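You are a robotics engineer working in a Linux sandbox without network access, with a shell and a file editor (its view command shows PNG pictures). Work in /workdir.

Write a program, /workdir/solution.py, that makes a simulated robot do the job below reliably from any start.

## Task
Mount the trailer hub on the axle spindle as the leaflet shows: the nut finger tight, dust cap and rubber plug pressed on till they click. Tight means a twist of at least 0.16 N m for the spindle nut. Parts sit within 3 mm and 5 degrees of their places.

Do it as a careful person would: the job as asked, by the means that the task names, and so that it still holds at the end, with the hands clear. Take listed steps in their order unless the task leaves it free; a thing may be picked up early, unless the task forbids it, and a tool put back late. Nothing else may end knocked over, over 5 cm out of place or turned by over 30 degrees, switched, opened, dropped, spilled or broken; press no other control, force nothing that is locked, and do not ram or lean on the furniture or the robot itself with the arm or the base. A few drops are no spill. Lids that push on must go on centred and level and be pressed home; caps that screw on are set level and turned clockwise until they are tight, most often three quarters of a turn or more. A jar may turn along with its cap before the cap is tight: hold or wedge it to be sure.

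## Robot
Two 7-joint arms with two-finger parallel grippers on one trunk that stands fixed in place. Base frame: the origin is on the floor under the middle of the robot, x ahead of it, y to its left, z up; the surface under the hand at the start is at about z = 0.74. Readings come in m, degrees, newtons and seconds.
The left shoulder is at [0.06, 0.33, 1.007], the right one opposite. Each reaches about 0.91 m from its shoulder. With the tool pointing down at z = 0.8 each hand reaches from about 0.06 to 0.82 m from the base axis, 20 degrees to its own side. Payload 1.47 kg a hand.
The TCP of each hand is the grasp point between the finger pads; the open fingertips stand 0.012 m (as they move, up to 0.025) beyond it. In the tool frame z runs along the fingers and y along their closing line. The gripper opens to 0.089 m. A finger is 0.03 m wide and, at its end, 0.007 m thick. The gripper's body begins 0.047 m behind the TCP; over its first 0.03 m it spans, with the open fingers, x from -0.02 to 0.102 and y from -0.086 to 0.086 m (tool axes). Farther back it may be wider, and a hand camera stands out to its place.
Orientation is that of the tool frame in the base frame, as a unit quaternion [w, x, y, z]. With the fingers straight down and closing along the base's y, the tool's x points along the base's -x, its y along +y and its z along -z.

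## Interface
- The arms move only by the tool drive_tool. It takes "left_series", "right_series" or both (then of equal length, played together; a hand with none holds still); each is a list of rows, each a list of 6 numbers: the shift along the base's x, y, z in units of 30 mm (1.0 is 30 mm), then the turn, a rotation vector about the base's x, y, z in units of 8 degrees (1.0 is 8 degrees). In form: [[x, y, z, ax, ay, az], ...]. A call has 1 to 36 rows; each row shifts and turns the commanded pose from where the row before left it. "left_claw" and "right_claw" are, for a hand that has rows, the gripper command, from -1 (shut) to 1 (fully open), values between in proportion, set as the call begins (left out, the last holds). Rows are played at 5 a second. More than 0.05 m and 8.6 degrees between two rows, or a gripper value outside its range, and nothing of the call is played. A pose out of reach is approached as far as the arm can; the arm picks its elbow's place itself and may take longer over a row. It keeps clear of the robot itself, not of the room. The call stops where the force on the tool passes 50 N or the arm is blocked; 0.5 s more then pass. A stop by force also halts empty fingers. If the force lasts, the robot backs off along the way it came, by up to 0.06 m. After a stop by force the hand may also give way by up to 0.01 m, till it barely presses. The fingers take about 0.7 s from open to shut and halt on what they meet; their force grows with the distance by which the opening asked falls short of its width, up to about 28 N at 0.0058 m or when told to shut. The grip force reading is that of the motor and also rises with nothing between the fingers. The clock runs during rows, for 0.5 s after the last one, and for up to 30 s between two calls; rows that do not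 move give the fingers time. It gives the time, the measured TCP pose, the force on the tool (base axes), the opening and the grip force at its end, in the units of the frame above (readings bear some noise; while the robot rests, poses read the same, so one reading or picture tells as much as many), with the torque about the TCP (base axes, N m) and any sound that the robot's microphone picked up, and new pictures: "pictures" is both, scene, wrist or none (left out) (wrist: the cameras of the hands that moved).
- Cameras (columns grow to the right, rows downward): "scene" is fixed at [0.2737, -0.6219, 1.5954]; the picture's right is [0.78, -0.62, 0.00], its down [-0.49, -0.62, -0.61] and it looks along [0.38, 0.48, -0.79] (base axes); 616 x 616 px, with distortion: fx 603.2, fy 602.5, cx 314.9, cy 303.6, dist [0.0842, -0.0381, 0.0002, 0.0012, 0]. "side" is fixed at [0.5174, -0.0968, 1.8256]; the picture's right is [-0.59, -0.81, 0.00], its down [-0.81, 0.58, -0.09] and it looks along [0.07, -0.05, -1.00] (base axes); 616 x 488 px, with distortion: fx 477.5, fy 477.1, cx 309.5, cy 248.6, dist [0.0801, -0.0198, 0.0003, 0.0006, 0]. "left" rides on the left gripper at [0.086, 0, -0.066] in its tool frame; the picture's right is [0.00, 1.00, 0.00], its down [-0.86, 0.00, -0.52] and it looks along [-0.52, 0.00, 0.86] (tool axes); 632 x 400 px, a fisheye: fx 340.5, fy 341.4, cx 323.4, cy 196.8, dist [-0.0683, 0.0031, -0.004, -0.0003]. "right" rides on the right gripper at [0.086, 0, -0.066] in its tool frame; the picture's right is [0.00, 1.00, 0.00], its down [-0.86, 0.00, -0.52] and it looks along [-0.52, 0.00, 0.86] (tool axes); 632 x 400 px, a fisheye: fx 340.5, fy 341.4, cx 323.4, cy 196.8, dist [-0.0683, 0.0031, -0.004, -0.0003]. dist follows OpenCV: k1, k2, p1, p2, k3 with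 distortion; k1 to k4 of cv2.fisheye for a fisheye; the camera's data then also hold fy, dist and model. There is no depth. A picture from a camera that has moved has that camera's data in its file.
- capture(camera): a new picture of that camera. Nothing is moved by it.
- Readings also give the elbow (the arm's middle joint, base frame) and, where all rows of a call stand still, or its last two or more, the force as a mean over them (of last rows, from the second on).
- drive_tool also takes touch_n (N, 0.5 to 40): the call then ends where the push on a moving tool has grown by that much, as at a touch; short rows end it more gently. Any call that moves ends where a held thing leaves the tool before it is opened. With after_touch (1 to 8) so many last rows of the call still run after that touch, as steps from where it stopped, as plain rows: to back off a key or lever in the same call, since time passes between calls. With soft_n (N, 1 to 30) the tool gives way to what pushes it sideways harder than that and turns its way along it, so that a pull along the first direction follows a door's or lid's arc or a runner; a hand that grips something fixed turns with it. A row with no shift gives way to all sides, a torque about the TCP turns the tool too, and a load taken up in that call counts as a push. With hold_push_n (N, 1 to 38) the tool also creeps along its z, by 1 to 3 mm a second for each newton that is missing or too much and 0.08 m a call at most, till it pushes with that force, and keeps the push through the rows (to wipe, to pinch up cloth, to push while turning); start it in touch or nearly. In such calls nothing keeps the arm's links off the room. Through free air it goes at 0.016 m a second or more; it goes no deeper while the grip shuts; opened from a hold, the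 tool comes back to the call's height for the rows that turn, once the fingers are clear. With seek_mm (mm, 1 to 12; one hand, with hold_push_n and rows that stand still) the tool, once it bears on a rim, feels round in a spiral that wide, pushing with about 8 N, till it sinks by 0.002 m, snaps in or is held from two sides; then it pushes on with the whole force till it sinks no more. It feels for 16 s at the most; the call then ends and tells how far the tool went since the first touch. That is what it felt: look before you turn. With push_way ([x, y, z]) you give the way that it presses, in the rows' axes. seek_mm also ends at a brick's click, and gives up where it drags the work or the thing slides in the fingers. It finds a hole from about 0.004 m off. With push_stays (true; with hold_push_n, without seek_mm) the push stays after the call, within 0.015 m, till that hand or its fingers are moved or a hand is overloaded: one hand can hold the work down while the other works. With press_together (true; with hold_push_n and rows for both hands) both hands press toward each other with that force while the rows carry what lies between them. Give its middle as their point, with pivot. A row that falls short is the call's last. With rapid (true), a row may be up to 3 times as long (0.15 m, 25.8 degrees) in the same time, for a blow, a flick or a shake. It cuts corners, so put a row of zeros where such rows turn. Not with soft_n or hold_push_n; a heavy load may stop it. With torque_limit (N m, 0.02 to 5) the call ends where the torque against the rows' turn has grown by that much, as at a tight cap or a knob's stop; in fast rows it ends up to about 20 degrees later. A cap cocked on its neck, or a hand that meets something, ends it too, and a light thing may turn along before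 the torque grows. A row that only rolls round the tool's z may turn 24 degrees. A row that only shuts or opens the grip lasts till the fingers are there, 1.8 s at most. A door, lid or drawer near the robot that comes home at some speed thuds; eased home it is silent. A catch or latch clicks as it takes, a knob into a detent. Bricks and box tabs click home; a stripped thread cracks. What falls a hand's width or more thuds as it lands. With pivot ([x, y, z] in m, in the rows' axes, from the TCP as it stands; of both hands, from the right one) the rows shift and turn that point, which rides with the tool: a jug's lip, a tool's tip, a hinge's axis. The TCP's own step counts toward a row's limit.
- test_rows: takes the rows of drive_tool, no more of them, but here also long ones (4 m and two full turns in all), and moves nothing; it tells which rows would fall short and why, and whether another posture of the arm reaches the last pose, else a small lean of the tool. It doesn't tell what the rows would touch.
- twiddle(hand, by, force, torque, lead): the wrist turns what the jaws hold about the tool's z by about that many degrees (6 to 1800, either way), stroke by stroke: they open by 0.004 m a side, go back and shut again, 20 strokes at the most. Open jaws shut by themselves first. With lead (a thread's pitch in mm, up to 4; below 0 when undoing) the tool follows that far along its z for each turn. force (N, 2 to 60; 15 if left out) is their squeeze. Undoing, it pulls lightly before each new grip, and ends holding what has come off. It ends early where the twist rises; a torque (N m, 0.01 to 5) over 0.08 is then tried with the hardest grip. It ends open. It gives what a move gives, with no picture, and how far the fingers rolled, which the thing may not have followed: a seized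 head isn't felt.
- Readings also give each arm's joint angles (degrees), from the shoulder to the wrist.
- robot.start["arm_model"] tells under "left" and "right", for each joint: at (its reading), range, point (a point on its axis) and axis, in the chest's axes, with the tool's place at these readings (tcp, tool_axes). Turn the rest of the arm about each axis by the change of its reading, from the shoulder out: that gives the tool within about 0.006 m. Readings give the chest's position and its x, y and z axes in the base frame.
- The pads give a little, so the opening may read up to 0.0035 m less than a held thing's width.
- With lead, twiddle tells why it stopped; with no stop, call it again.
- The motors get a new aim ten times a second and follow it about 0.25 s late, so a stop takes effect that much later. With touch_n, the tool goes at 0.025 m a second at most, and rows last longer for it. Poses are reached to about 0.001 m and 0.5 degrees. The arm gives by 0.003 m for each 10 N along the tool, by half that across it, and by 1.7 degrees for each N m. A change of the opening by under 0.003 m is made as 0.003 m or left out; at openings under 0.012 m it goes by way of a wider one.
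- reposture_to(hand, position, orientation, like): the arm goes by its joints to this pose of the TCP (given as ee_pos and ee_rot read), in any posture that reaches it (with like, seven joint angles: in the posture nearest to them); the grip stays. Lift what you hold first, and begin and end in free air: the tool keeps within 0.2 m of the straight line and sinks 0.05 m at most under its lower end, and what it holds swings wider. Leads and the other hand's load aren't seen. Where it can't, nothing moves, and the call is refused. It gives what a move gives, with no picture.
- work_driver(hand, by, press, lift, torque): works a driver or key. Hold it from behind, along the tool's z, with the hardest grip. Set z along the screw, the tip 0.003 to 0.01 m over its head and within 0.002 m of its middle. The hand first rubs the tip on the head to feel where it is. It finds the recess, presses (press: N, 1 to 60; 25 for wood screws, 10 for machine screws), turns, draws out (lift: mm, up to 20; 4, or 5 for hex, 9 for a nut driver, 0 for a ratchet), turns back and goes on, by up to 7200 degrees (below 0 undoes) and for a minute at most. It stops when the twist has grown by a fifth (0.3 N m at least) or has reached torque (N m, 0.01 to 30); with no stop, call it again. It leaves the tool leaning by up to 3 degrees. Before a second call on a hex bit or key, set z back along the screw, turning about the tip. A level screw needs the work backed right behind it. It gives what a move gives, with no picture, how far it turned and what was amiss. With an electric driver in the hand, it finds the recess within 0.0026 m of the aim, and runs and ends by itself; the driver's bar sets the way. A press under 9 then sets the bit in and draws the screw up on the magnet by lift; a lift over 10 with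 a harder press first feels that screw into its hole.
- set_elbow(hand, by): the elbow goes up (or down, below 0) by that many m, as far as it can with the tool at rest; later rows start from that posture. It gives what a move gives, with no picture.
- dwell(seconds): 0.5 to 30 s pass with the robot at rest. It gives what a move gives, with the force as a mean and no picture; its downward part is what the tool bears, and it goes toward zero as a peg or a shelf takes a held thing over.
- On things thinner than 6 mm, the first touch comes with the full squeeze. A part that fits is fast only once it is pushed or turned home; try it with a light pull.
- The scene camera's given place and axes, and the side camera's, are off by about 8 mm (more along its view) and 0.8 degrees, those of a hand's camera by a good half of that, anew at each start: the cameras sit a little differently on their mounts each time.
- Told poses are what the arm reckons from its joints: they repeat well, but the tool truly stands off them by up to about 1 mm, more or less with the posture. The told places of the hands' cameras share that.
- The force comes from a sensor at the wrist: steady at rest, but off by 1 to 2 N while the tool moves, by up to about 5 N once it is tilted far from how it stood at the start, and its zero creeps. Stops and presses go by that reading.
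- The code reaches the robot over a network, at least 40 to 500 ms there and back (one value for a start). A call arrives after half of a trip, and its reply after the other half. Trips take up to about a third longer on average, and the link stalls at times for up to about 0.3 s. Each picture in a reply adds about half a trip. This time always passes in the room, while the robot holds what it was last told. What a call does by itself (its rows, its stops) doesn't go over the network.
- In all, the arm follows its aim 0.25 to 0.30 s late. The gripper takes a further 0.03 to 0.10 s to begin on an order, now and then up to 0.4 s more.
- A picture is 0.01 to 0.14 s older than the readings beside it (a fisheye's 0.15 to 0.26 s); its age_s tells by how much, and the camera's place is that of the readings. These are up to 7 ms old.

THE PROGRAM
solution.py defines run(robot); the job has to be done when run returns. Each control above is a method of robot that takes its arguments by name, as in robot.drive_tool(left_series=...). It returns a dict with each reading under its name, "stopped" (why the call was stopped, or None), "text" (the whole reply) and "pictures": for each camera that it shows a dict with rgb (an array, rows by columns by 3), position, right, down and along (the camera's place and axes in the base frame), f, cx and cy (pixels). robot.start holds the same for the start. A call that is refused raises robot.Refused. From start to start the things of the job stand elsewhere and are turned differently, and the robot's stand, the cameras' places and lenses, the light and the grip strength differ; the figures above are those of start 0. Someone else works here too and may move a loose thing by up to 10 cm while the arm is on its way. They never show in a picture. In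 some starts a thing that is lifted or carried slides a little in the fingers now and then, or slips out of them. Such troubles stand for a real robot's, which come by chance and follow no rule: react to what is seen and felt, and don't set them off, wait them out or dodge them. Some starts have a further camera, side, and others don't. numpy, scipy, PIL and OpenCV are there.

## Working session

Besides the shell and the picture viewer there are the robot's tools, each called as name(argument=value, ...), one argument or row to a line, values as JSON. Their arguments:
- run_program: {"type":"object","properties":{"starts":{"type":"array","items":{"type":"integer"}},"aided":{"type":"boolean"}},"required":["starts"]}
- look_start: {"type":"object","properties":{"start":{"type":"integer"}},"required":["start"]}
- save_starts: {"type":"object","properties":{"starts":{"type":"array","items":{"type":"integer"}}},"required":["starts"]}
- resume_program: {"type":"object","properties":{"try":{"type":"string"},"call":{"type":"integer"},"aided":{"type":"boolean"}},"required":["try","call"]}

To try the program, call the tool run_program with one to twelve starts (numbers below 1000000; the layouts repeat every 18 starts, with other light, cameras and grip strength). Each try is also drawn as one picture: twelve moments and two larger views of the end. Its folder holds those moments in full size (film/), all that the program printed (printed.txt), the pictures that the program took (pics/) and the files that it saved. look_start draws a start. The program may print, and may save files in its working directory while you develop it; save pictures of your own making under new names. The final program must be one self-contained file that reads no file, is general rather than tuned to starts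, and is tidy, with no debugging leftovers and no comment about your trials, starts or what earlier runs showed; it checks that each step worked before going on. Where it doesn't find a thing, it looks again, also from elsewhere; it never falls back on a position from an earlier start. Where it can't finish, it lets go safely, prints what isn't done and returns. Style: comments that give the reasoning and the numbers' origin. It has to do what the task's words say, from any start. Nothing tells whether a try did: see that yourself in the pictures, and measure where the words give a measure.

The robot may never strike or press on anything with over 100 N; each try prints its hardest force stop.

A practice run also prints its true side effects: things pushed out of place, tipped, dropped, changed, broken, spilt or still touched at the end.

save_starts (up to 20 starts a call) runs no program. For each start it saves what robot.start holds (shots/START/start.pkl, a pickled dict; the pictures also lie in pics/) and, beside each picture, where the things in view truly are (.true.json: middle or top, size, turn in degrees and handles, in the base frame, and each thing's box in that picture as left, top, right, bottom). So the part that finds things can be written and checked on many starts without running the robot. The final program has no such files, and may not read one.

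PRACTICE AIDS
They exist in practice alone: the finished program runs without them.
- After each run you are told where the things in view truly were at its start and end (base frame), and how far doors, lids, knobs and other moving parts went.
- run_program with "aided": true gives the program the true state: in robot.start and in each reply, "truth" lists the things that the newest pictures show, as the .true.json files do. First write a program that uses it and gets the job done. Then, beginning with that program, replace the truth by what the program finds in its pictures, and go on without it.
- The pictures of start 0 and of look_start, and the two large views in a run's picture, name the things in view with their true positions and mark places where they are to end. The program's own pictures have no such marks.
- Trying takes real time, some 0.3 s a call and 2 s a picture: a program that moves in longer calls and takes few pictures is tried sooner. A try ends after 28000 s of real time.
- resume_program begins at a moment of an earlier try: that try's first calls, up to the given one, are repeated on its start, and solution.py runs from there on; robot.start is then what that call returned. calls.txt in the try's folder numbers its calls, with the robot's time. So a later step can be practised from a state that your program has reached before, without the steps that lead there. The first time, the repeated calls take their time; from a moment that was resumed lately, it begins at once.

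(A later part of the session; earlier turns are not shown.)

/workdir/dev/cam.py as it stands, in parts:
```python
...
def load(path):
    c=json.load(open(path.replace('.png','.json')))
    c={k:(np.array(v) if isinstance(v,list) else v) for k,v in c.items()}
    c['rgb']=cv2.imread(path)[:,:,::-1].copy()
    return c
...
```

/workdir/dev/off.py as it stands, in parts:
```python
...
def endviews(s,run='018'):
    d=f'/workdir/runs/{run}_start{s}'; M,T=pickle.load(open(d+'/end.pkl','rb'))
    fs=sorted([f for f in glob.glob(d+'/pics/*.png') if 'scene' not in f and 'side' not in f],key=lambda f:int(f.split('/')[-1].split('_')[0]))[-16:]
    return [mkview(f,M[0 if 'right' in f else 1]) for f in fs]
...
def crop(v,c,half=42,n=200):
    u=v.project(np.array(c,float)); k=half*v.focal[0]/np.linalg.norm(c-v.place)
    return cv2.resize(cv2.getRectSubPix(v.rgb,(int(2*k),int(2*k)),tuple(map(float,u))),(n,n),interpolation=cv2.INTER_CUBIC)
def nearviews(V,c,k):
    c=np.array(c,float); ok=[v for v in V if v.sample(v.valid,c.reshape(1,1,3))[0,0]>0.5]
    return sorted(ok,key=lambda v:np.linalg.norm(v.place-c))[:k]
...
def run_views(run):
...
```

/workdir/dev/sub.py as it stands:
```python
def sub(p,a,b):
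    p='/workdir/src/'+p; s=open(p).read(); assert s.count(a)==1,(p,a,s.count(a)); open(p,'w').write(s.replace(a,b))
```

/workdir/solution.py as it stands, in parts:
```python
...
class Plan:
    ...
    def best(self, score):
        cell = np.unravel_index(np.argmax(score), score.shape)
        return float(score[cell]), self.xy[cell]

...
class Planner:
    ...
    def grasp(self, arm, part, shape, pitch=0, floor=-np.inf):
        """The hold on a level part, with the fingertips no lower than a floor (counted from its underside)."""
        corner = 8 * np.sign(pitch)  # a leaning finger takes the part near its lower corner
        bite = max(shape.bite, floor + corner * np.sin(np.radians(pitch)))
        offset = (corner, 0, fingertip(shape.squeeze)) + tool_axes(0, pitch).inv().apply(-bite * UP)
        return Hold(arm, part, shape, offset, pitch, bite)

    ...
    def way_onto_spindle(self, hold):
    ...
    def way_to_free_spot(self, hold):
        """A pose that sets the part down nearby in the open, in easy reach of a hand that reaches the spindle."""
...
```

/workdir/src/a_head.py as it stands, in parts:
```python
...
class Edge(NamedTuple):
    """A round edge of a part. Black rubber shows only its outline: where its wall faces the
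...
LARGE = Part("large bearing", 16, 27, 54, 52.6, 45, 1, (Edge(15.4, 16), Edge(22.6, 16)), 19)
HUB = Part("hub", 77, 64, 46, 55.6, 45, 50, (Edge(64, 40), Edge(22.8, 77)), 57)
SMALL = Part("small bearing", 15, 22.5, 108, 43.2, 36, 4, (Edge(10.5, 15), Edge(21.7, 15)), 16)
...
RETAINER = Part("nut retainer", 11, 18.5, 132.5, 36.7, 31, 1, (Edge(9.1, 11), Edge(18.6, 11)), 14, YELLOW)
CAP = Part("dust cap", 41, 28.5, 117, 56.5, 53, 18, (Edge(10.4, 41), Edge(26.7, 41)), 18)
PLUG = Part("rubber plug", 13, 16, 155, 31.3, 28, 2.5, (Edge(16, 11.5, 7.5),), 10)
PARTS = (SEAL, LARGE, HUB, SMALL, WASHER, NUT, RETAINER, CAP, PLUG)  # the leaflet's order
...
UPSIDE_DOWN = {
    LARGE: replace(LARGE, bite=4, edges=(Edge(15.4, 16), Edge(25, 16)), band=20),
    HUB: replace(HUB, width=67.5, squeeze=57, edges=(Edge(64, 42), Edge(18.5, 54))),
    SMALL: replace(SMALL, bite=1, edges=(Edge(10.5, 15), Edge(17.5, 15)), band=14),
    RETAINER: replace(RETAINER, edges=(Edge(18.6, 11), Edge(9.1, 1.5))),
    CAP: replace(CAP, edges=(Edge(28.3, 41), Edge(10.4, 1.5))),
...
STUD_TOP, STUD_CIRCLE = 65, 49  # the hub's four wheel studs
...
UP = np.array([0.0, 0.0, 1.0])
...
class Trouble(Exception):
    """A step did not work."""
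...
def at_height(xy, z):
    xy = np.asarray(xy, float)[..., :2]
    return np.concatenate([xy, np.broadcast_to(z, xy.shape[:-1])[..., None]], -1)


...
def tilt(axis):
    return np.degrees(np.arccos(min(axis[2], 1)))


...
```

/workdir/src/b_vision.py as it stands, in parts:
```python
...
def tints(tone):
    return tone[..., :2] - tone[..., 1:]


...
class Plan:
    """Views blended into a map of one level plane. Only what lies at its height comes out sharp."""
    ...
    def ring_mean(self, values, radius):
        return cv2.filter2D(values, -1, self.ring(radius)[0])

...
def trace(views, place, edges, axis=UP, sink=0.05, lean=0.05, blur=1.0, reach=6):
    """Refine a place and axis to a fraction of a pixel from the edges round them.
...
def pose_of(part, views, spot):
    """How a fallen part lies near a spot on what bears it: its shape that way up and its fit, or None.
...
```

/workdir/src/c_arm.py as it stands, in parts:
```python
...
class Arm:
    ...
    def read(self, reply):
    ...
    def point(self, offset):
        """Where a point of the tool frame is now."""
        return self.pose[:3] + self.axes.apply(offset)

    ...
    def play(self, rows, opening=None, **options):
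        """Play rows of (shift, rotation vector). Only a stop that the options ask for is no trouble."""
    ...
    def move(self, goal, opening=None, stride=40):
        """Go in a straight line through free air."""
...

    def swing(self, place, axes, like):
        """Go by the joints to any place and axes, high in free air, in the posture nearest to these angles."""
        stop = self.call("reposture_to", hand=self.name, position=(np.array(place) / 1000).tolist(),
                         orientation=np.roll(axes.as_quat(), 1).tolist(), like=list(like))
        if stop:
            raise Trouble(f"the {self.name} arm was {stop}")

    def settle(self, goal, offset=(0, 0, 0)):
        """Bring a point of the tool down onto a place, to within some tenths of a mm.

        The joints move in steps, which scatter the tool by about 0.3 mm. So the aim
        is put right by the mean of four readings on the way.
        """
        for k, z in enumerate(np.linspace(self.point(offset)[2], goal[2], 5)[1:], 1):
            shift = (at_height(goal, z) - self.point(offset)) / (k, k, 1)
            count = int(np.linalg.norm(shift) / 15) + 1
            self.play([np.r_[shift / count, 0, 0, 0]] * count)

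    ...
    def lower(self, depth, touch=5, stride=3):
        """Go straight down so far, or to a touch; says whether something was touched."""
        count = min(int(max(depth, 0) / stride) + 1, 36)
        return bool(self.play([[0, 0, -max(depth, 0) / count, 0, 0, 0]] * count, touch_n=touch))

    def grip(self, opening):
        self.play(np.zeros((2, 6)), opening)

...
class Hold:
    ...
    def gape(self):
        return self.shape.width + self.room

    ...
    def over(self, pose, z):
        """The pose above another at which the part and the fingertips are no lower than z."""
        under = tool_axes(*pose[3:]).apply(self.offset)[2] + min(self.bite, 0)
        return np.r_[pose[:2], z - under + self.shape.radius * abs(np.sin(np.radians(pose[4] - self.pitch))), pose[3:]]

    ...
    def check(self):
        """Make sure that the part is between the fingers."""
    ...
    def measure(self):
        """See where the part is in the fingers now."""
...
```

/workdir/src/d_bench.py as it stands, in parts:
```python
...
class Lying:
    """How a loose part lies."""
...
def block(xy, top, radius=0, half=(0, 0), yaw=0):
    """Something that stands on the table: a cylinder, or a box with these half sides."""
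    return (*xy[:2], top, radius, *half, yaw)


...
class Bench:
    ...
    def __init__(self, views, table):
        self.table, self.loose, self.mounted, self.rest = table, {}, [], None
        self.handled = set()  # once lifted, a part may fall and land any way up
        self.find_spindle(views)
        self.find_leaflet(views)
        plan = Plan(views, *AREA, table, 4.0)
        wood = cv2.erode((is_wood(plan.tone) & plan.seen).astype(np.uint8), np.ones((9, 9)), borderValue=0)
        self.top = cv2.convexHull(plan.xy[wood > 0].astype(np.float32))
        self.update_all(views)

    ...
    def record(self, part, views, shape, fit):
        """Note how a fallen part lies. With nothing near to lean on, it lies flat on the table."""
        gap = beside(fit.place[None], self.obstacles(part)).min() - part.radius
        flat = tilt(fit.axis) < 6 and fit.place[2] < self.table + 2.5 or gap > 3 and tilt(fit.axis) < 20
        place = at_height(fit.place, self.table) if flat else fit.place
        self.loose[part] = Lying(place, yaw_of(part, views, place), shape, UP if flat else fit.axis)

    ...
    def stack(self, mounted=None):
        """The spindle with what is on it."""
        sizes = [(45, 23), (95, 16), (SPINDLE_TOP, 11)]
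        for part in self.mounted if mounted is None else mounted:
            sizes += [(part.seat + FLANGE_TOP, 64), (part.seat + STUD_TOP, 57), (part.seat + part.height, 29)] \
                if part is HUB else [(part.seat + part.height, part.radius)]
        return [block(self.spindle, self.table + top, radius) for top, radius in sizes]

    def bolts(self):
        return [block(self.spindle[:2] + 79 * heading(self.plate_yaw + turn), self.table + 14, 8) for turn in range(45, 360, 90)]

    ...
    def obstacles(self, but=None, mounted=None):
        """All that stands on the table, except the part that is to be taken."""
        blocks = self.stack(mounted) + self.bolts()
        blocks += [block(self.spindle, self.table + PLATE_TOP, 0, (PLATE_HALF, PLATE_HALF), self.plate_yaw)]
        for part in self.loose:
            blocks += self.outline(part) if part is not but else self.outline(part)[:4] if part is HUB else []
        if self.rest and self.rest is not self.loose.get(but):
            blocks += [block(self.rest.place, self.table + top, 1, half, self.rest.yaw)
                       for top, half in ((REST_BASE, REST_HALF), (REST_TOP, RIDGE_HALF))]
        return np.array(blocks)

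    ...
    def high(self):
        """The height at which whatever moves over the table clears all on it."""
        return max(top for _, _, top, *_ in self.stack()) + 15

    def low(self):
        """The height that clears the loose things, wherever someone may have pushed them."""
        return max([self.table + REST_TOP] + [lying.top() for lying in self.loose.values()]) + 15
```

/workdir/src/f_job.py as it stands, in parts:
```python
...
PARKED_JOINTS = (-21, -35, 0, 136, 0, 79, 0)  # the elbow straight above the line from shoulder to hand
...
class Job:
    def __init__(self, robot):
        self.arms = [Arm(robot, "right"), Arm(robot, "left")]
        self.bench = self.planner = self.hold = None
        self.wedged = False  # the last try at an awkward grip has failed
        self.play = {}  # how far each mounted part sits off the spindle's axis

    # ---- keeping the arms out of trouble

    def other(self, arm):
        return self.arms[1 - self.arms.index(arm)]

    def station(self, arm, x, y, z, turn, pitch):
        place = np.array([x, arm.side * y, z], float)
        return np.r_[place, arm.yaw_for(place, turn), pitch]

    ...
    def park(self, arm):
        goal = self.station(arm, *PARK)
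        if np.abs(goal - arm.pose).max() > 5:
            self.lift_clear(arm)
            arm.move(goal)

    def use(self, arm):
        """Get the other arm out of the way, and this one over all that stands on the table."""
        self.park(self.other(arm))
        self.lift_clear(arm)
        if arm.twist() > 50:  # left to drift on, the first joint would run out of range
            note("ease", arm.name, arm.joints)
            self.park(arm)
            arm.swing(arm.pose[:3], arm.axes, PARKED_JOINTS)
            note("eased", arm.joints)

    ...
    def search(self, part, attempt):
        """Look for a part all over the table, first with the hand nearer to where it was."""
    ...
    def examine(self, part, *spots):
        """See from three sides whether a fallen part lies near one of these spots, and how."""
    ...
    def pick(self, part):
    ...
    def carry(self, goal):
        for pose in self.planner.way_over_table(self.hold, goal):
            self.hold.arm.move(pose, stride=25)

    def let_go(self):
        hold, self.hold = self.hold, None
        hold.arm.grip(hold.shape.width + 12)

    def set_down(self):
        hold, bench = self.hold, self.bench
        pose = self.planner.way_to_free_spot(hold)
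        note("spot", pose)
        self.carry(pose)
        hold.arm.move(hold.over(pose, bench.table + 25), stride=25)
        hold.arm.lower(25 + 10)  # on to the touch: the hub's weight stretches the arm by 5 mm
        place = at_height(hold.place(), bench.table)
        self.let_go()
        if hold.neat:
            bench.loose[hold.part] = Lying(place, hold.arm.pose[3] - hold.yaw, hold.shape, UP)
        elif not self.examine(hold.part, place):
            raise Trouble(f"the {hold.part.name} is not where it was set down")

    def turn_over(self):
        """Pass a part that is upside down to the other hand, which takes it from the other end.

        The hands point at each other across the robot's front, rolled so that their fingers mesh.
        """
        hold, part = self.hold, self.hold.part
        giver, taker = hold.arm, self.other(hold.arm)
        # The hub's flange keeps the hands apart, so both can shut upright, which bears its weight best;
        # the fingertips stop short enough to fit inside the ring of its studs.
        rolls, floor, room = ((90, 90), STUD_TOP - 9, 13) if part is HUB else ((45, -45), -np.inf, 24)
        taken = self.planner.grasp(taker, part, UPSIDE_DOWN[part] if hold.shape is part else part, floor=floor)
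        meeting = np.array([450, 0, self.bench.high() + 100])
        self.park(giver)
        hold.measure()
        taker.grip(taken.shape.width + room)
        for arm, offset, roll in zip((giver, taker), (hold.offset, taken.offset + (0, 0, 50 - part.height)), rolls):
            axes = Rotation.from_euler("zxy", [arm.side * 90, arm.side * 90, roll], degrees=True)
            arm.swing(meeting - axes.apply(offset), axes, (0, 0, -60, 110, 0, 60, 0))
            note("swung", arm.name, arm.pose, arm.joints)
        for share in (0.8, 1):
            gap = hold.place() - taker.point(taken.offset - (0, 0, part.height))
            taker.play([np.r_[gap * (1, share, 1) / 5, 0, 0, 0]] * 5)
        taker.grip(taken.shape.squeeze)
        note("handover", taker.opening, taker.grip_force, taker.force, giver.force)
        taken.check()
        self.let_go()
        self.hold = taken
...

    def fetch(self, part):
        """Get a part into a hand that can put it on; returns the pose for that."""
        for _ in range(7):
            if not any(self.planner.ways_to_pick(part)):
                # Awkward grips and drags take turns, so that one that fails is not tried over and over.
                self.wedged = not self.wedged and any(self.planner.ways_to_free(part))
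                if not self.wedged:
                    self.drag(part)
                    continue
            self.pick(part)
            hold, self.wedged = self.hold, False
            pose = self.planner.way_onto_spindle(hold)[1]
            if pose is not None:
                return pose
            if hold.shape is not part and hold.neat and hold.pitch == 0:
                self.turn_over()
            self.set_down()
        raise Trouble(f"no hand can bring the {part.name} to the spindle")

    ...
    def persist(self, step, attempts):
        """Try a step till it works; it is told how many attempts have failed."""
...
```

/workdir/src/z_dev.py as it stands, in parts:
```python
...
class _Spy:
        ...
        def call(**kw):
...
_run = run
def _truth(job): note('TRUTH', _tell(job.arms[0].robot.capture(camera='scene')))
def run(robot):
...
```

run_program(
  starts=[131,142],
  aided=true,
)

```text
start 131: the program ran to its end; ended at 438 s after 218 calls; force stops 0; side effects: none; picture: runs/022_start131/film.png
truly, at the start (base frame, m): grease seal middle [0.445, -0.435, 0.744], turned -138.0 degrees; large bearing middle [0.444, 0.071, 0.748], turned 151.0 degrees; trailer hub middle [0.604, 0.121, 0.778], turned -128.0 degrees; small bearing middle [0.635, -0.234, 0.747], turned -20.0 degrees; thrust washer middle [0.586, -0.355, 0.762], turned -104.0 degrees; nut retainer middle [0.465, -0.539, 0.745], turned 152.0 degrees; spindle nut middle [0.438, 0.31, 0.747], turned 27.0 degrees; dust cap middle [0.439, -0.254, 0.76], turned 34.0 degrees; grease plug middle [0.608, -0.013, 0.746], turned 58.0 degrees
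truly, at the end (base frame, m): 
216 calls; ["90 TROUBLE Trouble('the left arm refuses: it found no way there; nothing moved') [(array([", "185 TROUBLE KeyError(Part(name='nut retainer', height=11, radius=18.5, seat=132.5, width=3", "210 TROUBLE Trouble('the left arm refuses: it found no way there; nothing moved') [(array("]

start 142: the program ran to its end; ended at 281 s after 142 calls; force stops 1, the hardest at 50 N; side effects: hb hub on the floor; picture: runs/022_start142/film.png
truly, at the start (base frame, m): grease seal middle [0.531, -0.372, 0.744], turned -59.0 degrees; large bearing middle [0.505, 0.132, 0.748], turned -38.0 degrees; trailer hub middle [0.433, -0.121, 0.778], turned 14.0 degrees; small bearing middle [0.461, -0.61, 0.747], turned -49.0 degrees; thrust washer middle [0.714, -0.391, 0.762], turned -77.0 degrees; nut retainer middle [0.651, -0.524, 0.745], turned -99.0 degrees; spindle nut middle [0.596, -0.017, 0.747], turned -158.0 degrees; dust cap middle [0.448, -0.477, 0.76], turned 166.0 degrees; grease plug middle [0.676, -0.047, 0.746], turned 105.0 degrees; washer rest middle [0.714, -0.391, 0.75], turned -77.0 degrees; leaflet middle [0.843, -0.05, 0.873], turned -98.0 degrees
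truly, at the end (base frame, m): 
141 calls; ["75 TROUBLE Trouble('the left arm refuses: it found no way there; nothing moved') [(array([", "107 TROUBLE Trouble('the left arm was stopped in row 3 (left hand): the force on the tool ", "136 TROUBLE Lost('a part slipped out of the left hand') [(array([ 340.6 , -440.1 , 1040.5 "]
```

```bash
cd /workdir; for s in 131 142; do echo == $s; grep -v -E " seen | mount |spindle (l|r)|traced|TRUTH|END" runs/022_start$s/log.txt | cut -c1-420; done
```

```text
== 131
51 ease right [45.9, -56.3, -42.7, 133.4, -34.3, 93.7, 37.9]
52 eased [-20.6, -35.2, -0.5, 136.3, -0.4, 79.0, 0.7]
67 choose rubber plug right [ 607.5   -13.5   767.02 -150.      0.  ] True [ 0.    0.   27.27] 0
78 gripped 31.20 8.50 [-0.2   0.   27.95]
81 held rubber plug 31.20 9.30 [0.58 0.95 0.01] 0.60 err [-0.3  0.7  0.2] t0
83 swung right [ 448.8  -27.9 1004.   -90.   -90. ] [9.2, 5.6, -0.1, 137.6, 97.4, 84.5, -98.7]
84 swung left [ 449.7    64.3  1004.5    89.75  -89.88] [-76.7, 93.3, 88.8, 145.5, -8.5, 21.4, -128.9]
87 handover 31.20 9.20 [1.7 3.4 3.8] [-0.4  0.8 -0.1]
90 TROUBLE Trouble('the left arm refuses: it found no way there; nothing moved') [(array([ 339.4 , -440.3 , 1040.  , -201.56,   -0.13]), [-20.5, -35.4, -0.7, 136.4, -0.5, 78.9, 0.6]), (array([ 450.  ,   14.9 , 1004.  ,   89.94,  -89.89]), [-66.9, 92.9, 88.5, 144.0, -9.5, 12.9, -128.1])]
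   92 [play<grip] heard: thud, thud
   DROP at [0.4499, 0.0148, 1.0038] [0.3395, -0.4401, 1.0397]: grease seal [ 445 -435  744] t0; large bearing [444  71 748] t0; trailer hub [604 121 778] t0; small bearing [ 635 -234  747] t0; thrust washer [ 586 -355  762] t0; nut retainer [ 465 -539  745] t0; spindle nut [438 310 747] t0; dust cap [ 439 -254  760] t0; grease plug [557 -27 746] t180
95 choose nut retainer right [ 464.5  -538.5   765.36 -210.      0.  ] True [ 0.    0.   25.61] 0
105 gripped 37.20 21.70 [-0.27  0.   26.15]
108 held nut retainer 37.20 22.00 [-0.72  0.76 -0.  ] 0.71 err [-0.9  1.2  0.8] t0
110 swung right [ 450.2   -25.8  1005.6   -90.19  -89.68] [11.5, 5.6, -2.0, 137.2, 97.4, 84.3, -98.1]
111 swung left [ 450.     64.3  1004.3    90.12  -90.21] [-76.5, 76.5, 92.4, 144.0, 31.4, 24.9, -158.3]
114 handover 37.20 19.10 [1.5 3.2 4. ] [ 0.   0.8 -0.4]
118 spot [400.   430.   765.36 195.     0.  ]
131 pose nut retainer [400.09 430.04 739.75] []
148 stray [ 449. -301.] 0.954955
148 stray [401. 431.] 0.6606607
148 stray [555. -29.] 0.6336337
155 pose nut retainer [ 449.   -301.    739.75] []
162 pose nut retainer [401.   431.   739.75] []
169 pose nut retainer [555.   -29.   739.75] []
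185 stray [401. 431.] 0.6606607
185 stray [557. -31.] 0.6246246
185 TROUBLE KeyError(Part(name='nut retainer', height=11, radius=18.5, seat=132.5, width=36.7, squeeze=31, bite=1, edges=(Edge(radius=9.1, height=11, wall=0.0), Edge(radius=18.6, height=11, wall=0.0)), band=14, tint=(0.01, 0.43))) [(array([ 498.8 , -349.1 ,  979.3 , -272.68,    0.25]), [-66.6, -13.0, 59.9, 121.5, 12.6, 65.6, 80.1]), (array([ 339.8 ,  439.9 , 1040.  ,  201.56,   -0.09]), [-1.7, -36.8, -14.8, 136.2, -8
188 choose large bearing right [ 443.5    70.5   764.06 -130.      0.  ] True [ 0.    0.   24.32] 0
198 gripped 50.70 22.00 [ 0.09 -0.   24.95]
201 held large bearing 49.50 14.80 [-2.1   0.83  3.99] 0.76 err -
203 swung right [ 450.9  -28.5 1005.8  -90.   -90. ] [10.7, 5.7, -1.7, 137.3, 97.3, 84.7, -98.3]
204 swung left [ 450.2    61.1  1003.9    90.11  -90.07] [-76.0, 93.5, 88.6, 145.5, -8.5, 20.6, -129.4]
207 handover 51.90 27.00 [3.3 4.  6.2] [ 0.2  0.7 -1.4]
210 TROUBLE Trouble('the left arm refuses: it found no way there; nothing moved') [(array([ 340.2 , -440.4 , 1039.9 , -201.68,    0.13]), [-20.6, -35.1, -0.7, 136.2, -0.4, 78.9, 0.6]), (array([ 451.9 ,   12.5 , 1005.1 ,   90.51,  -90.24]), [-66.3, 93.1, 88.5, 143.7, -9.5, 12.5, -128.6])]
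   212 [play<grip] heard: thud
   DROP at [0.45, 0.0117, 1.0037] [0.3404, -0.4401, 1.0397]: 
== 142
1 ease right [-61.3, -24.7, 44.3, 115.7, 17.1, 83.0, 158.0]
3 eased [-21.8, -35.3, 0.2, 136.3, 0.3, 78.9, -0.2]
52 choose dust cap right [ 447.5  -476.5   780.01 -200.      0.  ] True [ 0.    0.   40.14] 0
63 gripped 56.00 16.70 [-0.88 -0.   41.24]
66 held dust cap 56.00 16.70 [ 0.22 -0.26 -0.  ] 0.63 err [-1.  -0.3 -0.3] t1
68 swung right [ 450.7   -40.8  1003.9   -89.91  -89.94] [15.3, 5.8, -8.6, 137.5, 95.9, 86.7, -98.5]
69 swung left [ 450.     49.5  1004.1    90.17  -90.18] [-73.8, 89.4, 89.8, 145.3, 2.6, 18.5, -137.4]
72 handover 56.40 16.30 [4.3 4.6 4.5] [-0.3 -0.4 -1.1]
75 TROUBLE Trouble('the left arm refuses: it found no way there; nothing moved') [(array([ 339.8 , -440.2 , 1039.8 , -201.56,   -0.09]), [-20.5, -35.3, -0.9, 136.4, -0.4, 78.8, 0.4]), (array([ 450.5 ,    0.2 , 1004.1 ,   90.19,  -90.01]), [-63.8, 89.8, 89.8, 143.6, 1.7, 10.0, -136.8])]
   77 [play<grip] heard: thud
   DROP at [0.4496, -0.0002, 1.0032] [0.3398, -0.4403, 1.0401]: grease seal [ 531 -372  744] t0; large bearing [505 132 748] t0; trailer hub [ 433 -122  778] t0; small bearing [ 461 -610  747] t0; thrust washer [ 714 -391  762] t0; nut retainer [ 651 -524  745] t0; spindle nut [596 -17 747] t0; dust cap [490 -23 761] t180; grease plug [676 -47 746] t0
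80 choose small bearing right [ 459.5  -608.5   768.13 -210.      0.  ] True [ 0.    0.   28.26] 0
90 gripped 44.00 27.80 [ 0.19 -0.   27.63]
93 held small bearing 44.00 27.10 [ 0.79 -0.61 -0.  ] 0.72 err [-1.3 -0.3 -0.3] t0
95 swung right [ 449.1   -27.6  1003.2   -90.24  -90.02] [11.2, 5.8, -2.0, 137.7, 97.7, 84.6, -98.8]
96 swung left [ 449.8    60.5  1004.1    89.68  -89.78] [-75.9, 93.2, 88.7, 145.4, -8.7, 20.7, -128.9]
99 handover 41.60 19.50 [3.4 6.  3.4] [ 0.3 -0.5 -1.4]
103 spot [500.    10.   765.13 135.     0.  ]
   107 [play<move] stopped in row 3 (left hand): the force on the tool passed its limit at 50 N (the readings are from after the stop); the commanded pose is now the measured one
107 TROUBLE Trouble('the left arm was stopped in row 3 (left hand): the force on the tool passed its limit at 50 N (the readings are from after the stop); the commanded pose is now the measured one') [(array([ 340.  , -440.1 , 1040.  , -201.56,    0.  ]), [-20.9, -35.2, -0.4, 136.3, -0.3, 78.9, 0.5]), (array([499.7 ,  11.6 , 784.9 , 135.34,   0.72]), [12.0, 31.4, 25.8, 109.8, -18.4, 43.7, 3.4])]
111 choose hub right [ 431.5  -120.5   813.19 -167.34    0.  ] True [ 0.    0.   73.32] 0
122 gripped 56.00 27.50 [-0.28 -0.   73.63]
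125 held hub 55.60 28.00 [ 0.84 -0.27  0.01] 0.64 err -
127 swung right [ 450.    -73.3  1002.8  -179.92    4.09] [-8.2, 4.8, 10.3, 138.2, 90.3, 87.3, -52.9]
128 swung left [ 450.5    50.1  1004.1    90.12  -90.  ] [-6.4, 5.4, 12.1, 138.0, 94.0, 85.6, -53.6]
131 handover 68.00 28.40 [1.5 5.8 4.5] [ -0.2  -0.7 -17. ]
   135 [swing<turn_over] heard: thud / stopped (left hand): the held thing left the tool; the commanded pose is now the measured one
   DROP at [0.3912, 0.2648, 1.0022] [0.3393, -0.4393, 1.0411]: 
136 TROUBLE Lost('a part slipped out of the left hand') [(array([ 340.6 , -440.1 , 1040.5 , -201.43,    0.04]), [-20.5, -35.1, -0.9, 136.1, -0.3, 79.0, 0.2]), (array([ 391.2 ,  264.8 , 1002.2 ,  181.24,   -1.38]), [-14.2, -28.6, 7.3, 140.6, 31.3, 72.6, -17.2])]
```

View /workdir/runs/022_start142/film.png

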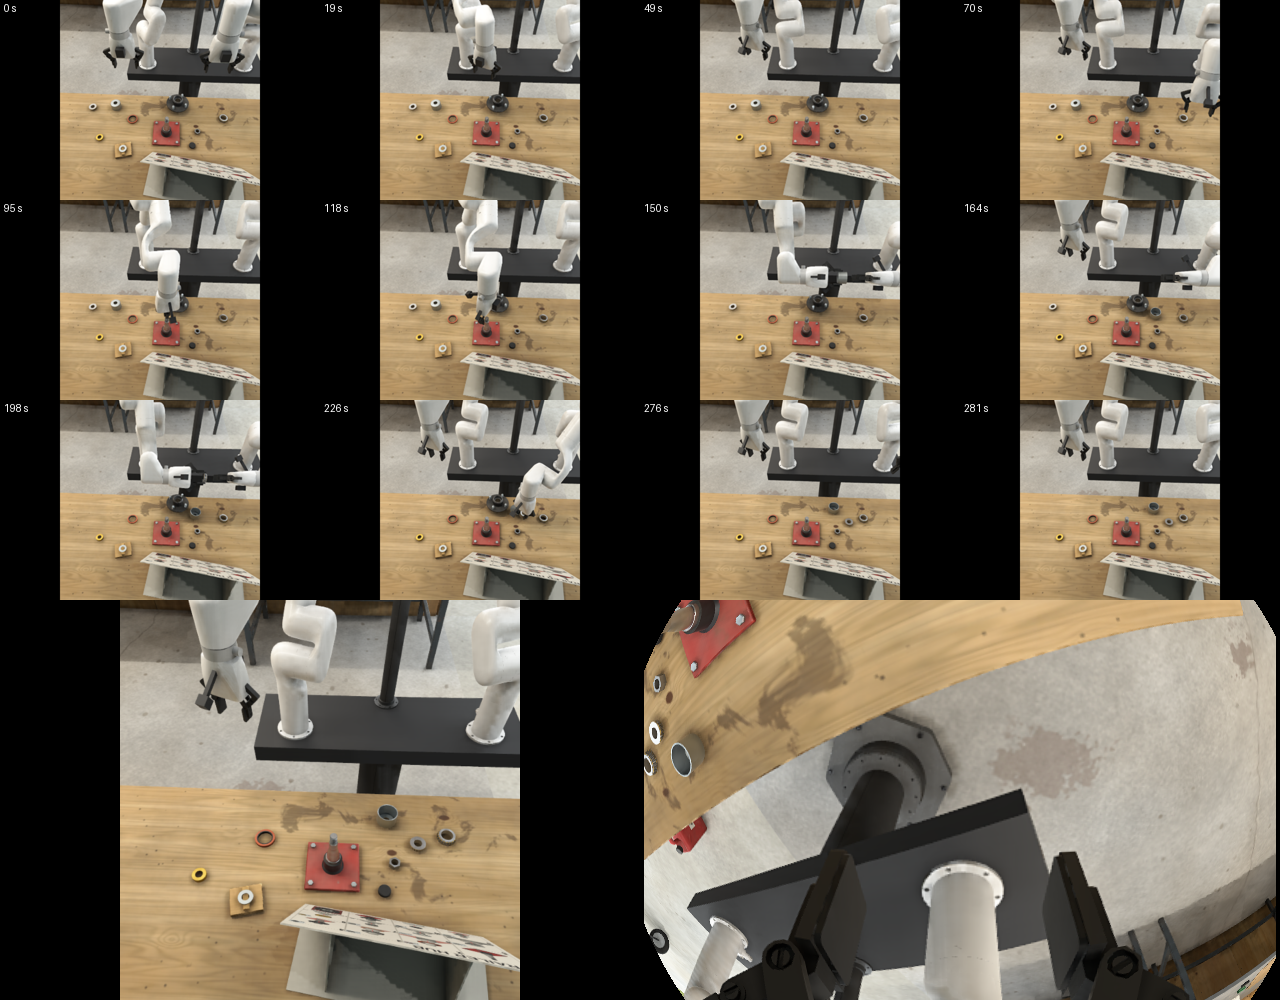

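```bash
cd /workdir; cat > /tmp/a.py <<'E'
def note(*a): print(*a)
exec(open('/workdir/dev/off.py').read())
calls,W,get=run_views('022_start131')
print([c[4]['time_s'] for c in pickle.load(open('runs/022_start142/calls.pkl','rb'))[124:135] if c[1]!='capture'])
A=[get(k) for k in W if 125<k<132]; B=[get(k) for k in W if 163<k<170]
ims=[crop(v,(400,430,745),30,250) for v in A]+[crop(v,(557,-27,745),30,250) for v in B]
cv2.imwrite('/workdir/v/a.png',cv2.cvtColor(np.vstack([np.hstack(ims[i:i+3]) for i in (0,3)]),cv2.COLOR_RGB2BGR))
from scipy.ndimage import maximum_filter
def scan(V,c,rmax,zmax):
    R=np.arange(5,rmax,0.5); Z=np.arange(-2,zmax,1); M=np.zeros((len(Z),len(R)))
    for i,z in enumerate(Z):
        p=Plan(V,c,rmax+2,740+z,0.5)
        d=p.xy-c[:2]; r=np.hypot(d[...,0],d[...,1]); e=(p.edge*np.exp(-2j*np.arctan2(d[...,1],d[...,0]))).real
        for j,rr in enumerate(R): M[i,j]=e[abs(r-rr)<0.35].mean()
    for i,j in zip(*np.where((M==maximum_filter(M,(7,5)))&(M>0.15))): print('z',Z[i],'r',R[j],round(M[i,j],2))
f=trace(A,np.array([400,430,740.]),[Edge(18.6,11)],sink=5,lean=3); print(f); scan(A,f.place,22,16)
p=Plan(A,f.place,24,751)
for r in range(8,20): print(r,tints(p.ring_mean(p.tone,r))[24,24].round(2),p.ring_mean(p.tone,r)[24,24].mean().round(2),end=';')
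pose_of(PLUG,B,np.array([555,-29,739.75]))
E
python3 /tmp/a.py
```

```text
[255.3, 258.0, 260.9, 262.7, 264.5, 265.9, 267.9, 270.3, 272.9, 275.2]
Fit(place=array([401.43, 430.54, 735.62]), axis=array([-0.02,  0.  ,  1.  ]), share=np.float64(0.7055555555555556))
z 1 r 9.5 0.73
z 6 r 17.5 0.82
z 11 r 16.0 0.78
8 [0.04 0.2 ] -0.51;9 [0.04 0.27] -0.51;10 [0.05 0.33] -0.51;11 [0.06 0.39] -0.51;12 [0.07 0.46] -0.53;13 [0.08 0.55] -0.57;14 [0.08 0.61] -0.59;15 [0.07 0.59] -0.53;16 [0.05 0.5 ] -0.4;17 [0.04 0.39] -0.29;18 [0.03 0.3 ] -0.29;19 [0.03 0.22] -0.35;pose rubber plug [555.   -29.   739.75] [(False, 0.55, array([556.18, -25.65, 741.68]), 17, np.float64(0.76)), (True, 0.54, array([556.06, -25.06, 739.63]), 17, np.float64(0.76))]
stem 0.3602535
```

View /workdir/v/a.png

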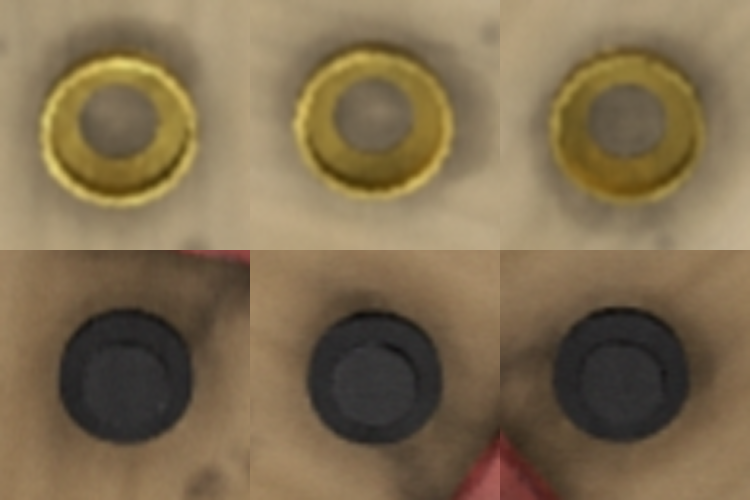

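```bash
cd /workdir; python3 - <<'E'
import sys; sys.path.insert(0,'dev')
from sub import sub
sub('a_head.py','edges=(Edge(18.6, 11), Edge(9.1, 1.5))),','edges=(Edge(9.3, 1), Edge(16, 11)), band=12.5, tint=(0.05, 0.5)),')
sub('d_bench.py','gap > 3 and tilt(fit.axis) < 20','gap > 3 and tilt(fit.axis) < 25')
s=open('src/c_arm.py').read()
a=s.index("    def swing(self"); b=s.index("    def settle(")
s=s[:a]+'''    def untwist(self, joints):
        """Take the posture nearest to these angles, with the tool where it is."""
        self.call("reposture_to", hand=self.name, position=(self.pose[:3] / 1000).tolist(),
                  orientation=np.roll(self.axes.as_quat(), 1).tolist(), like=list(joints))

    def glide(self, place, axes):
        """Go slowly to any place and axes, by the shortest turn."""
        way = np.r_[place - self.pose[:3], (axes * self.axes.inv()).as_rotvec(degrees=True)]
        self.play([way / 28] * 28 + [np.zeros(6)] * 2)
        if np.linalg.norm(place - self.pose[:3]) > 8:
            raise Trouble(f"the {self.name} arm does not get to where it should")

'''+s[b:]
open('src/c_arm.py','w').write(s)
sub('f_job.py','arm.swing(arm.pose[:3], arm.axes, PARKED_JOINTS)','arm.untwist(PARKED_JOINTS)')
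s=open('src/f_job.py').read()
a=s.index("    def set_down(self"); b=s.index("    def fetch(")
s=s[:a]+'''    def set_down(self):
        hold, bench, arm = self.hold, self.bench, self.hold.arm
        pose = self.planner.way_to_free_spot(hold)
        note("spot", pose)
        self.carry(pose)
        arm.move(hold.over(pose, bench.low()), stride=25)
        arm.lower(bench.low() - bench.table + 10)  # on to the touch: the hub's weight stretches the arm by 5 mm
        place = hold.place()
        if place[2] > bench.table + 14:  # more than a slide in the fingers would explain
            bench.felt.append(block(place, place[2], 50))
            arm.move(hold.over(pose, bench.low()))
            raise Trouble(f"something lies where the {hold.part.name} was to go")
        self.let_go()
        if hold.neat:
            bench.loose[hold.part] = Lying(at_height(place, bench.table), arm.pose[3] - hold.yaw, hold.shape, UP)
        elif not self.examine(hold.part, at_height(place, bench.table)):
            raise Trouble(f"the {hold.part.name} is not where it was set down")

    def turn_over(self):
        """Pass a part that is upside down to the other hand, which takes it from the other end.

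        The hands point at each other across the robot's front, rolled so that their fingers mesh.
        The hub's flange keeps them apart, so there both shut upright, which bears its weight best.
        """
        hold, part = self.hold, self.hold.part
        giver, taker = hands = hold.arm, self.other(hold.arm)
        taken = self.planner.grasp(taker, part, UPSIDE_DOWN[part] if hold.shape is part else part, floor=STUD_TOP - 9 if part is HUB else 0)
        if part is HUB:  # the fingertips have to fit inside the ring of studs, wherever these stand
            taken.room, taken.neat = 13, False
        meeting = np.array([450, 0, self.bench.high() + 100])
        giver.move(hold.over(giver.pose, self.bench.high()), stride=25)
        giver.move(self.station(giver, 450, 230, meeting[2], 180, 0), stride=25)
        hold.measure()
        taker.move(self.station(taker, 450, 230, meeting[2], 180, 0), taken.gape())
        starts = [(arm.pose[:3], arm.axes) for arm in hands]
        try:
            offsets = hold.offset, taken.offset + (0, 0, 50 - part.height)
            for arm, offset, roll in zip(hands, offsets, (90, 90) if part is HUB else (45, 135)):
                axes = Rotation.from_euler("zxy", [arm.side * 90, arm.side * 90, roll], degrees=True)
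                arm.glide(meeting - axes.apply(offset), axes)
                note("swung", arm.name, arm.pose, arm.joints)
            for share in (0.8, 1):
                gap = hold.place() - taker.point(taken.offset - (0, 0, part.height))
                taker.play([np.r_[gap * (1, share, 1) / 5, 0, 0, 0]] * 5)
            note("meet", _see(self, part), giver.pose[:3], taker.pose[:3])
            taker.grip(taken.shape.squeeze)
            note("handover", taker.opening, taker.grip_force, taker.force, giver.force)
            taken.check()
            self.let_go()
            self.hold = taken
        finally:  # whatever has happened, the empty hand leaves first and both come upright again
            for arm, start in sorted(zip(hands, starts), key=lambda pair: pair[0] is self.hold.arm):
                if arm is not self.hold.arm:
                    arm.play([[0, arm.side * 15, 0, 0, 0, 0]] * 4)
                note("back", _see(self, part), taker.pose[:3])
                arm.glide(*start)
        note("back", _see(self, part), taker.pose[:3], giver.joints, taker.joints)
        self.park(giver)

'''+s[b:]
open('src/f_job.py','w').write(s)
sub('f_job.py','''            hold, self.wedged = self.hold, False
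            pose = self.planner.way_onto_spindle(hold)[1]
            if pose is not None:
                return pose
            if hold.shape is not part and hold.neat and hold.pitch == 0:
                self.turn_over()
''','''            self.wedged = False
            if self.hold.shape is not part and self.hold.neat and self.hold.pitch == 0:
                self.turn_over()
            pose = self.planner.way_onto_spindle(self.hold)[1]
            if pose is not None:
                return pose
''')
sub('d_bench.py','''        self.handled = set()''','''        self.felt = []  # things that were met but not seen
        self.handled = set()''')
sub('d_bench.py','blocks = self.stack(mounted) + self.bolts()','blocks = self.stack(mounted) + self.bolts() + self.felt')
sub('z_dev.py','def _truth(job)','''def _see(job, part):
    if "truth" not in job.arms[0].robot.start: return "-"
    for c in ("scene", "left", "right"):
        for t in job.arms[0].robot.capture(camera=c)["truth"]:
            if t["name"] == list(_ZS)[PARTS.index(part)]: return "%s t%s" % (1000 * np.array(t["centre"]), t["tilt"])
def _truth(job)''')
E
cat > dev/exp_turn.py <<'E'
def _exp(robot):
    job = Job(robot); job.persist(job.survey, 3); b = job.bench
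    parts = (CAP, SMALL, HUB) if b.spindle[0] > 560 else (RETAINER, LARGE, HUB, PLUG)
    for part in parts:
        try:
            for k in range(2):
                job.planner.PITCHES = ((0, 0),)
                job.pick(part); job.turn_over(); job.hold.measure(); job.set_down(); _truth(job)
                place = b.loose.pop(part).place
                if not job.examine(part, place): job.search(part, 0)
        except (Trouble, KeyError) as t:
            note("TROUBLE", repr(t)[:150], [(a.pose, a.joints) for a in job.arms]); _truth(job)
            if job.hold and not isinstance(t, Lost): job.set_down()
            elif job.hold: job.let_go()
E
dev/build.sh; cat dev/exp_turn.py >> solution.py; python3 -m py_compile solution.py
cat > /tmp/a.py <<'E'
def note(*a): print(*a)
exec(open('/workdir/dev/off.py').read())
calls,W,get=run_views('022_start131')
A=[get(k) for k in W if 125<k<132]; pose_of(RETAINER,A,np.array([400,430,739.75]))
c=np.array([566,-227,740.]); pose_of(RETAINER,nearviews(endviews(132),c,3),c)
A=[get(k) for k in W if 94<k<100][:3]; pose_of(RETAINER,A,np.array([465,-539,739.75]))
E
python3 /tmp/a.py
```

```text
1541 solution.py
pose nut retainer [400.   430.   739.75] [(False, 0.66, array([401.16, 430.52, 739.29]), 1, np.float64(0.76))]
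pose nut retainer [ 566. -227.  740.] [(False, 0.67, array([ 565.44, -226.87,  738.8 ]), 6, np.float64(0.6))]
pose nut retainer [ 465.   -539.    739.75] [(False, 0.58, array([ 463.86, -538.72,  747.94]), 50, np.float64(0.52)), (True, 0.79, array([ 464.43, -539.45,  740.57]), 1, np.float64(0.94))]
```

run_program(
  starts=[131,142],
  aided=true,
)

```text
start 131: the program ran to its end; ended at 663 s after 297 calls; force stops 0; side effects: none; picture: runs/023_start131/film.png
truly, at the start (base frame, m): grease seal middle [0.445, -0.435, 0.744], turned -138.0 degrees; large bearing middle [0.444, 0.071, 0.748], turned 151.0 degrees; trailer hub middle [0.604, 0.121, 0.778], turned -128.0 degrees; small bearing middle [0.635, -0.234, 0.747], turned -20.0 degrees; thrust washer middle [0.586, -0.355, 0.762], turned -104.0 degrees; nut retainer middle [0.465, -0.539, 0.745], turned 152.0 degrees; spindle nut middle [0.438, 0.31, 0.747], turned 27.0 degrees; dust cap middle [0.439, -0.254, 0.76], turned 34.0 degrees; grease plug middle [0.608, -0.013, 0.746], turned 58.0 degrees
truly, at the end (base frame, m): grease seal middle [0.445, -0.435, 0.744], turned -138.0 degrees; large bearing middle [0.403, 0.033, 0.748], turned -30.0 degrees; trailer hub middle [0.552, -0.556, 0.778], turned 59.0 degrees; small bearing middle [0.635, -0.234, 0.747], turned -20.0 degrees; thrust washer middle [0.586, -0.355, 0.762], turned -104.0 degrees; nut retainer middle [0.462, -0.619, 0.745], turned 152.0 degrees; spindle nut middle [0.438, 0.31, 0.747], turned 27.0 degrees; dust cap middle [0.439, -0.254, 0.76], turned 34.0 degrees; grease plug middle [0.525, 0.404, 0.756], turned 69.0 degrees; washer rest middle [0.586, -0.355, 0.75], turned -104.0 degrees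; leaflet middle [0.835, -0.225, 0.873], turned -106.0 degrees
297 calls; ["79 TROUBLE Lost('the nut retainer is not in the hand') [(array([ 463.8 , -538.6 ,  765.6 ,", "228 TROUBLE Lost('a part slipped out of the right hand') [(array([ 561.4, -550.9,  930.9, ", "294 TROUBLE Lost('a part slipped out of the right hand') [(array([ 450.1 , -231.4 , 1006. "]

start 142: the program ran to its end; ended at 482 s after 205 calls; force stops 0; side effects: none; picture: runs/023_start142/film.png
truly, at the start (base frame, m): grease seal middle [0.531, -0.372, 0.744], turned -59.0 degrees; large bearing middle [0.505, 0.132, 0.748], turned -38.0 degrees; trailer hub middle [0.433, -0.121, 0.778], turned 14.0 degrees; small bearing middle [0.461, -0.61, 0.747], turned -49.0 degrees; thrust washer middle [0.714, -0.391, 0.762], turned -77.0 degrees; nut retainer middle [0.651, -0.524, 0.745], turned -99.0 degrees; spindle nut middle [0.596, -0.017, 0.747], turned -158.0 degrees; dust cap middle [0.448, -0.477, 0.76], turned 166.0 degrees; grease plug middle [0.676, -0.047, 0.746], turned 105.0 degrees; washer rest middle [0.714, -0.391, 0.75], turned -77.0 degrees; leaflet middle [0.843, -0.05, 0.873], turned -98.0 degrees
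truly, at the end (base frame, m): grease seal middle [0.531, -0.372, 0.744], turned -59.0 degrees; large bearing middle [0.505, 0.132, 0.748], turned -38.0 degrees; trailer hub middle [0.389, 0.181, 0.778], turned -93.0 degrees; small bearing middle [0.502, -0.492, 0.747], turned 150.0 degrees; thrust washer middle [0.714, -0.391, 0.762], turned -77.0 degrees; nut retainer middle [0.651, -0.524, 0.745], turned -99.0 degrees; spindle nut middle [0.596, -0.017, 0.747], turned -158.0 degrees; dust cap middle [0.501, 0.011, 0.76], turned 54.0 degrees; grease plug middle [0.676, -0.047, 0.746], turned 105.0 degrees; washer rest middle [0.714, -0.391, 0.75], turned -77.0 degrees
205 calls; ["82 TROUBLE Trouble('the dust cap does not sit well in the hand') [(array([ 339.3 , -439.5 ", "202 TROUBLE Lost('a part slipped out of the left hand') [(array([ 450.2 , -230.6 , 1003.9 "]
```

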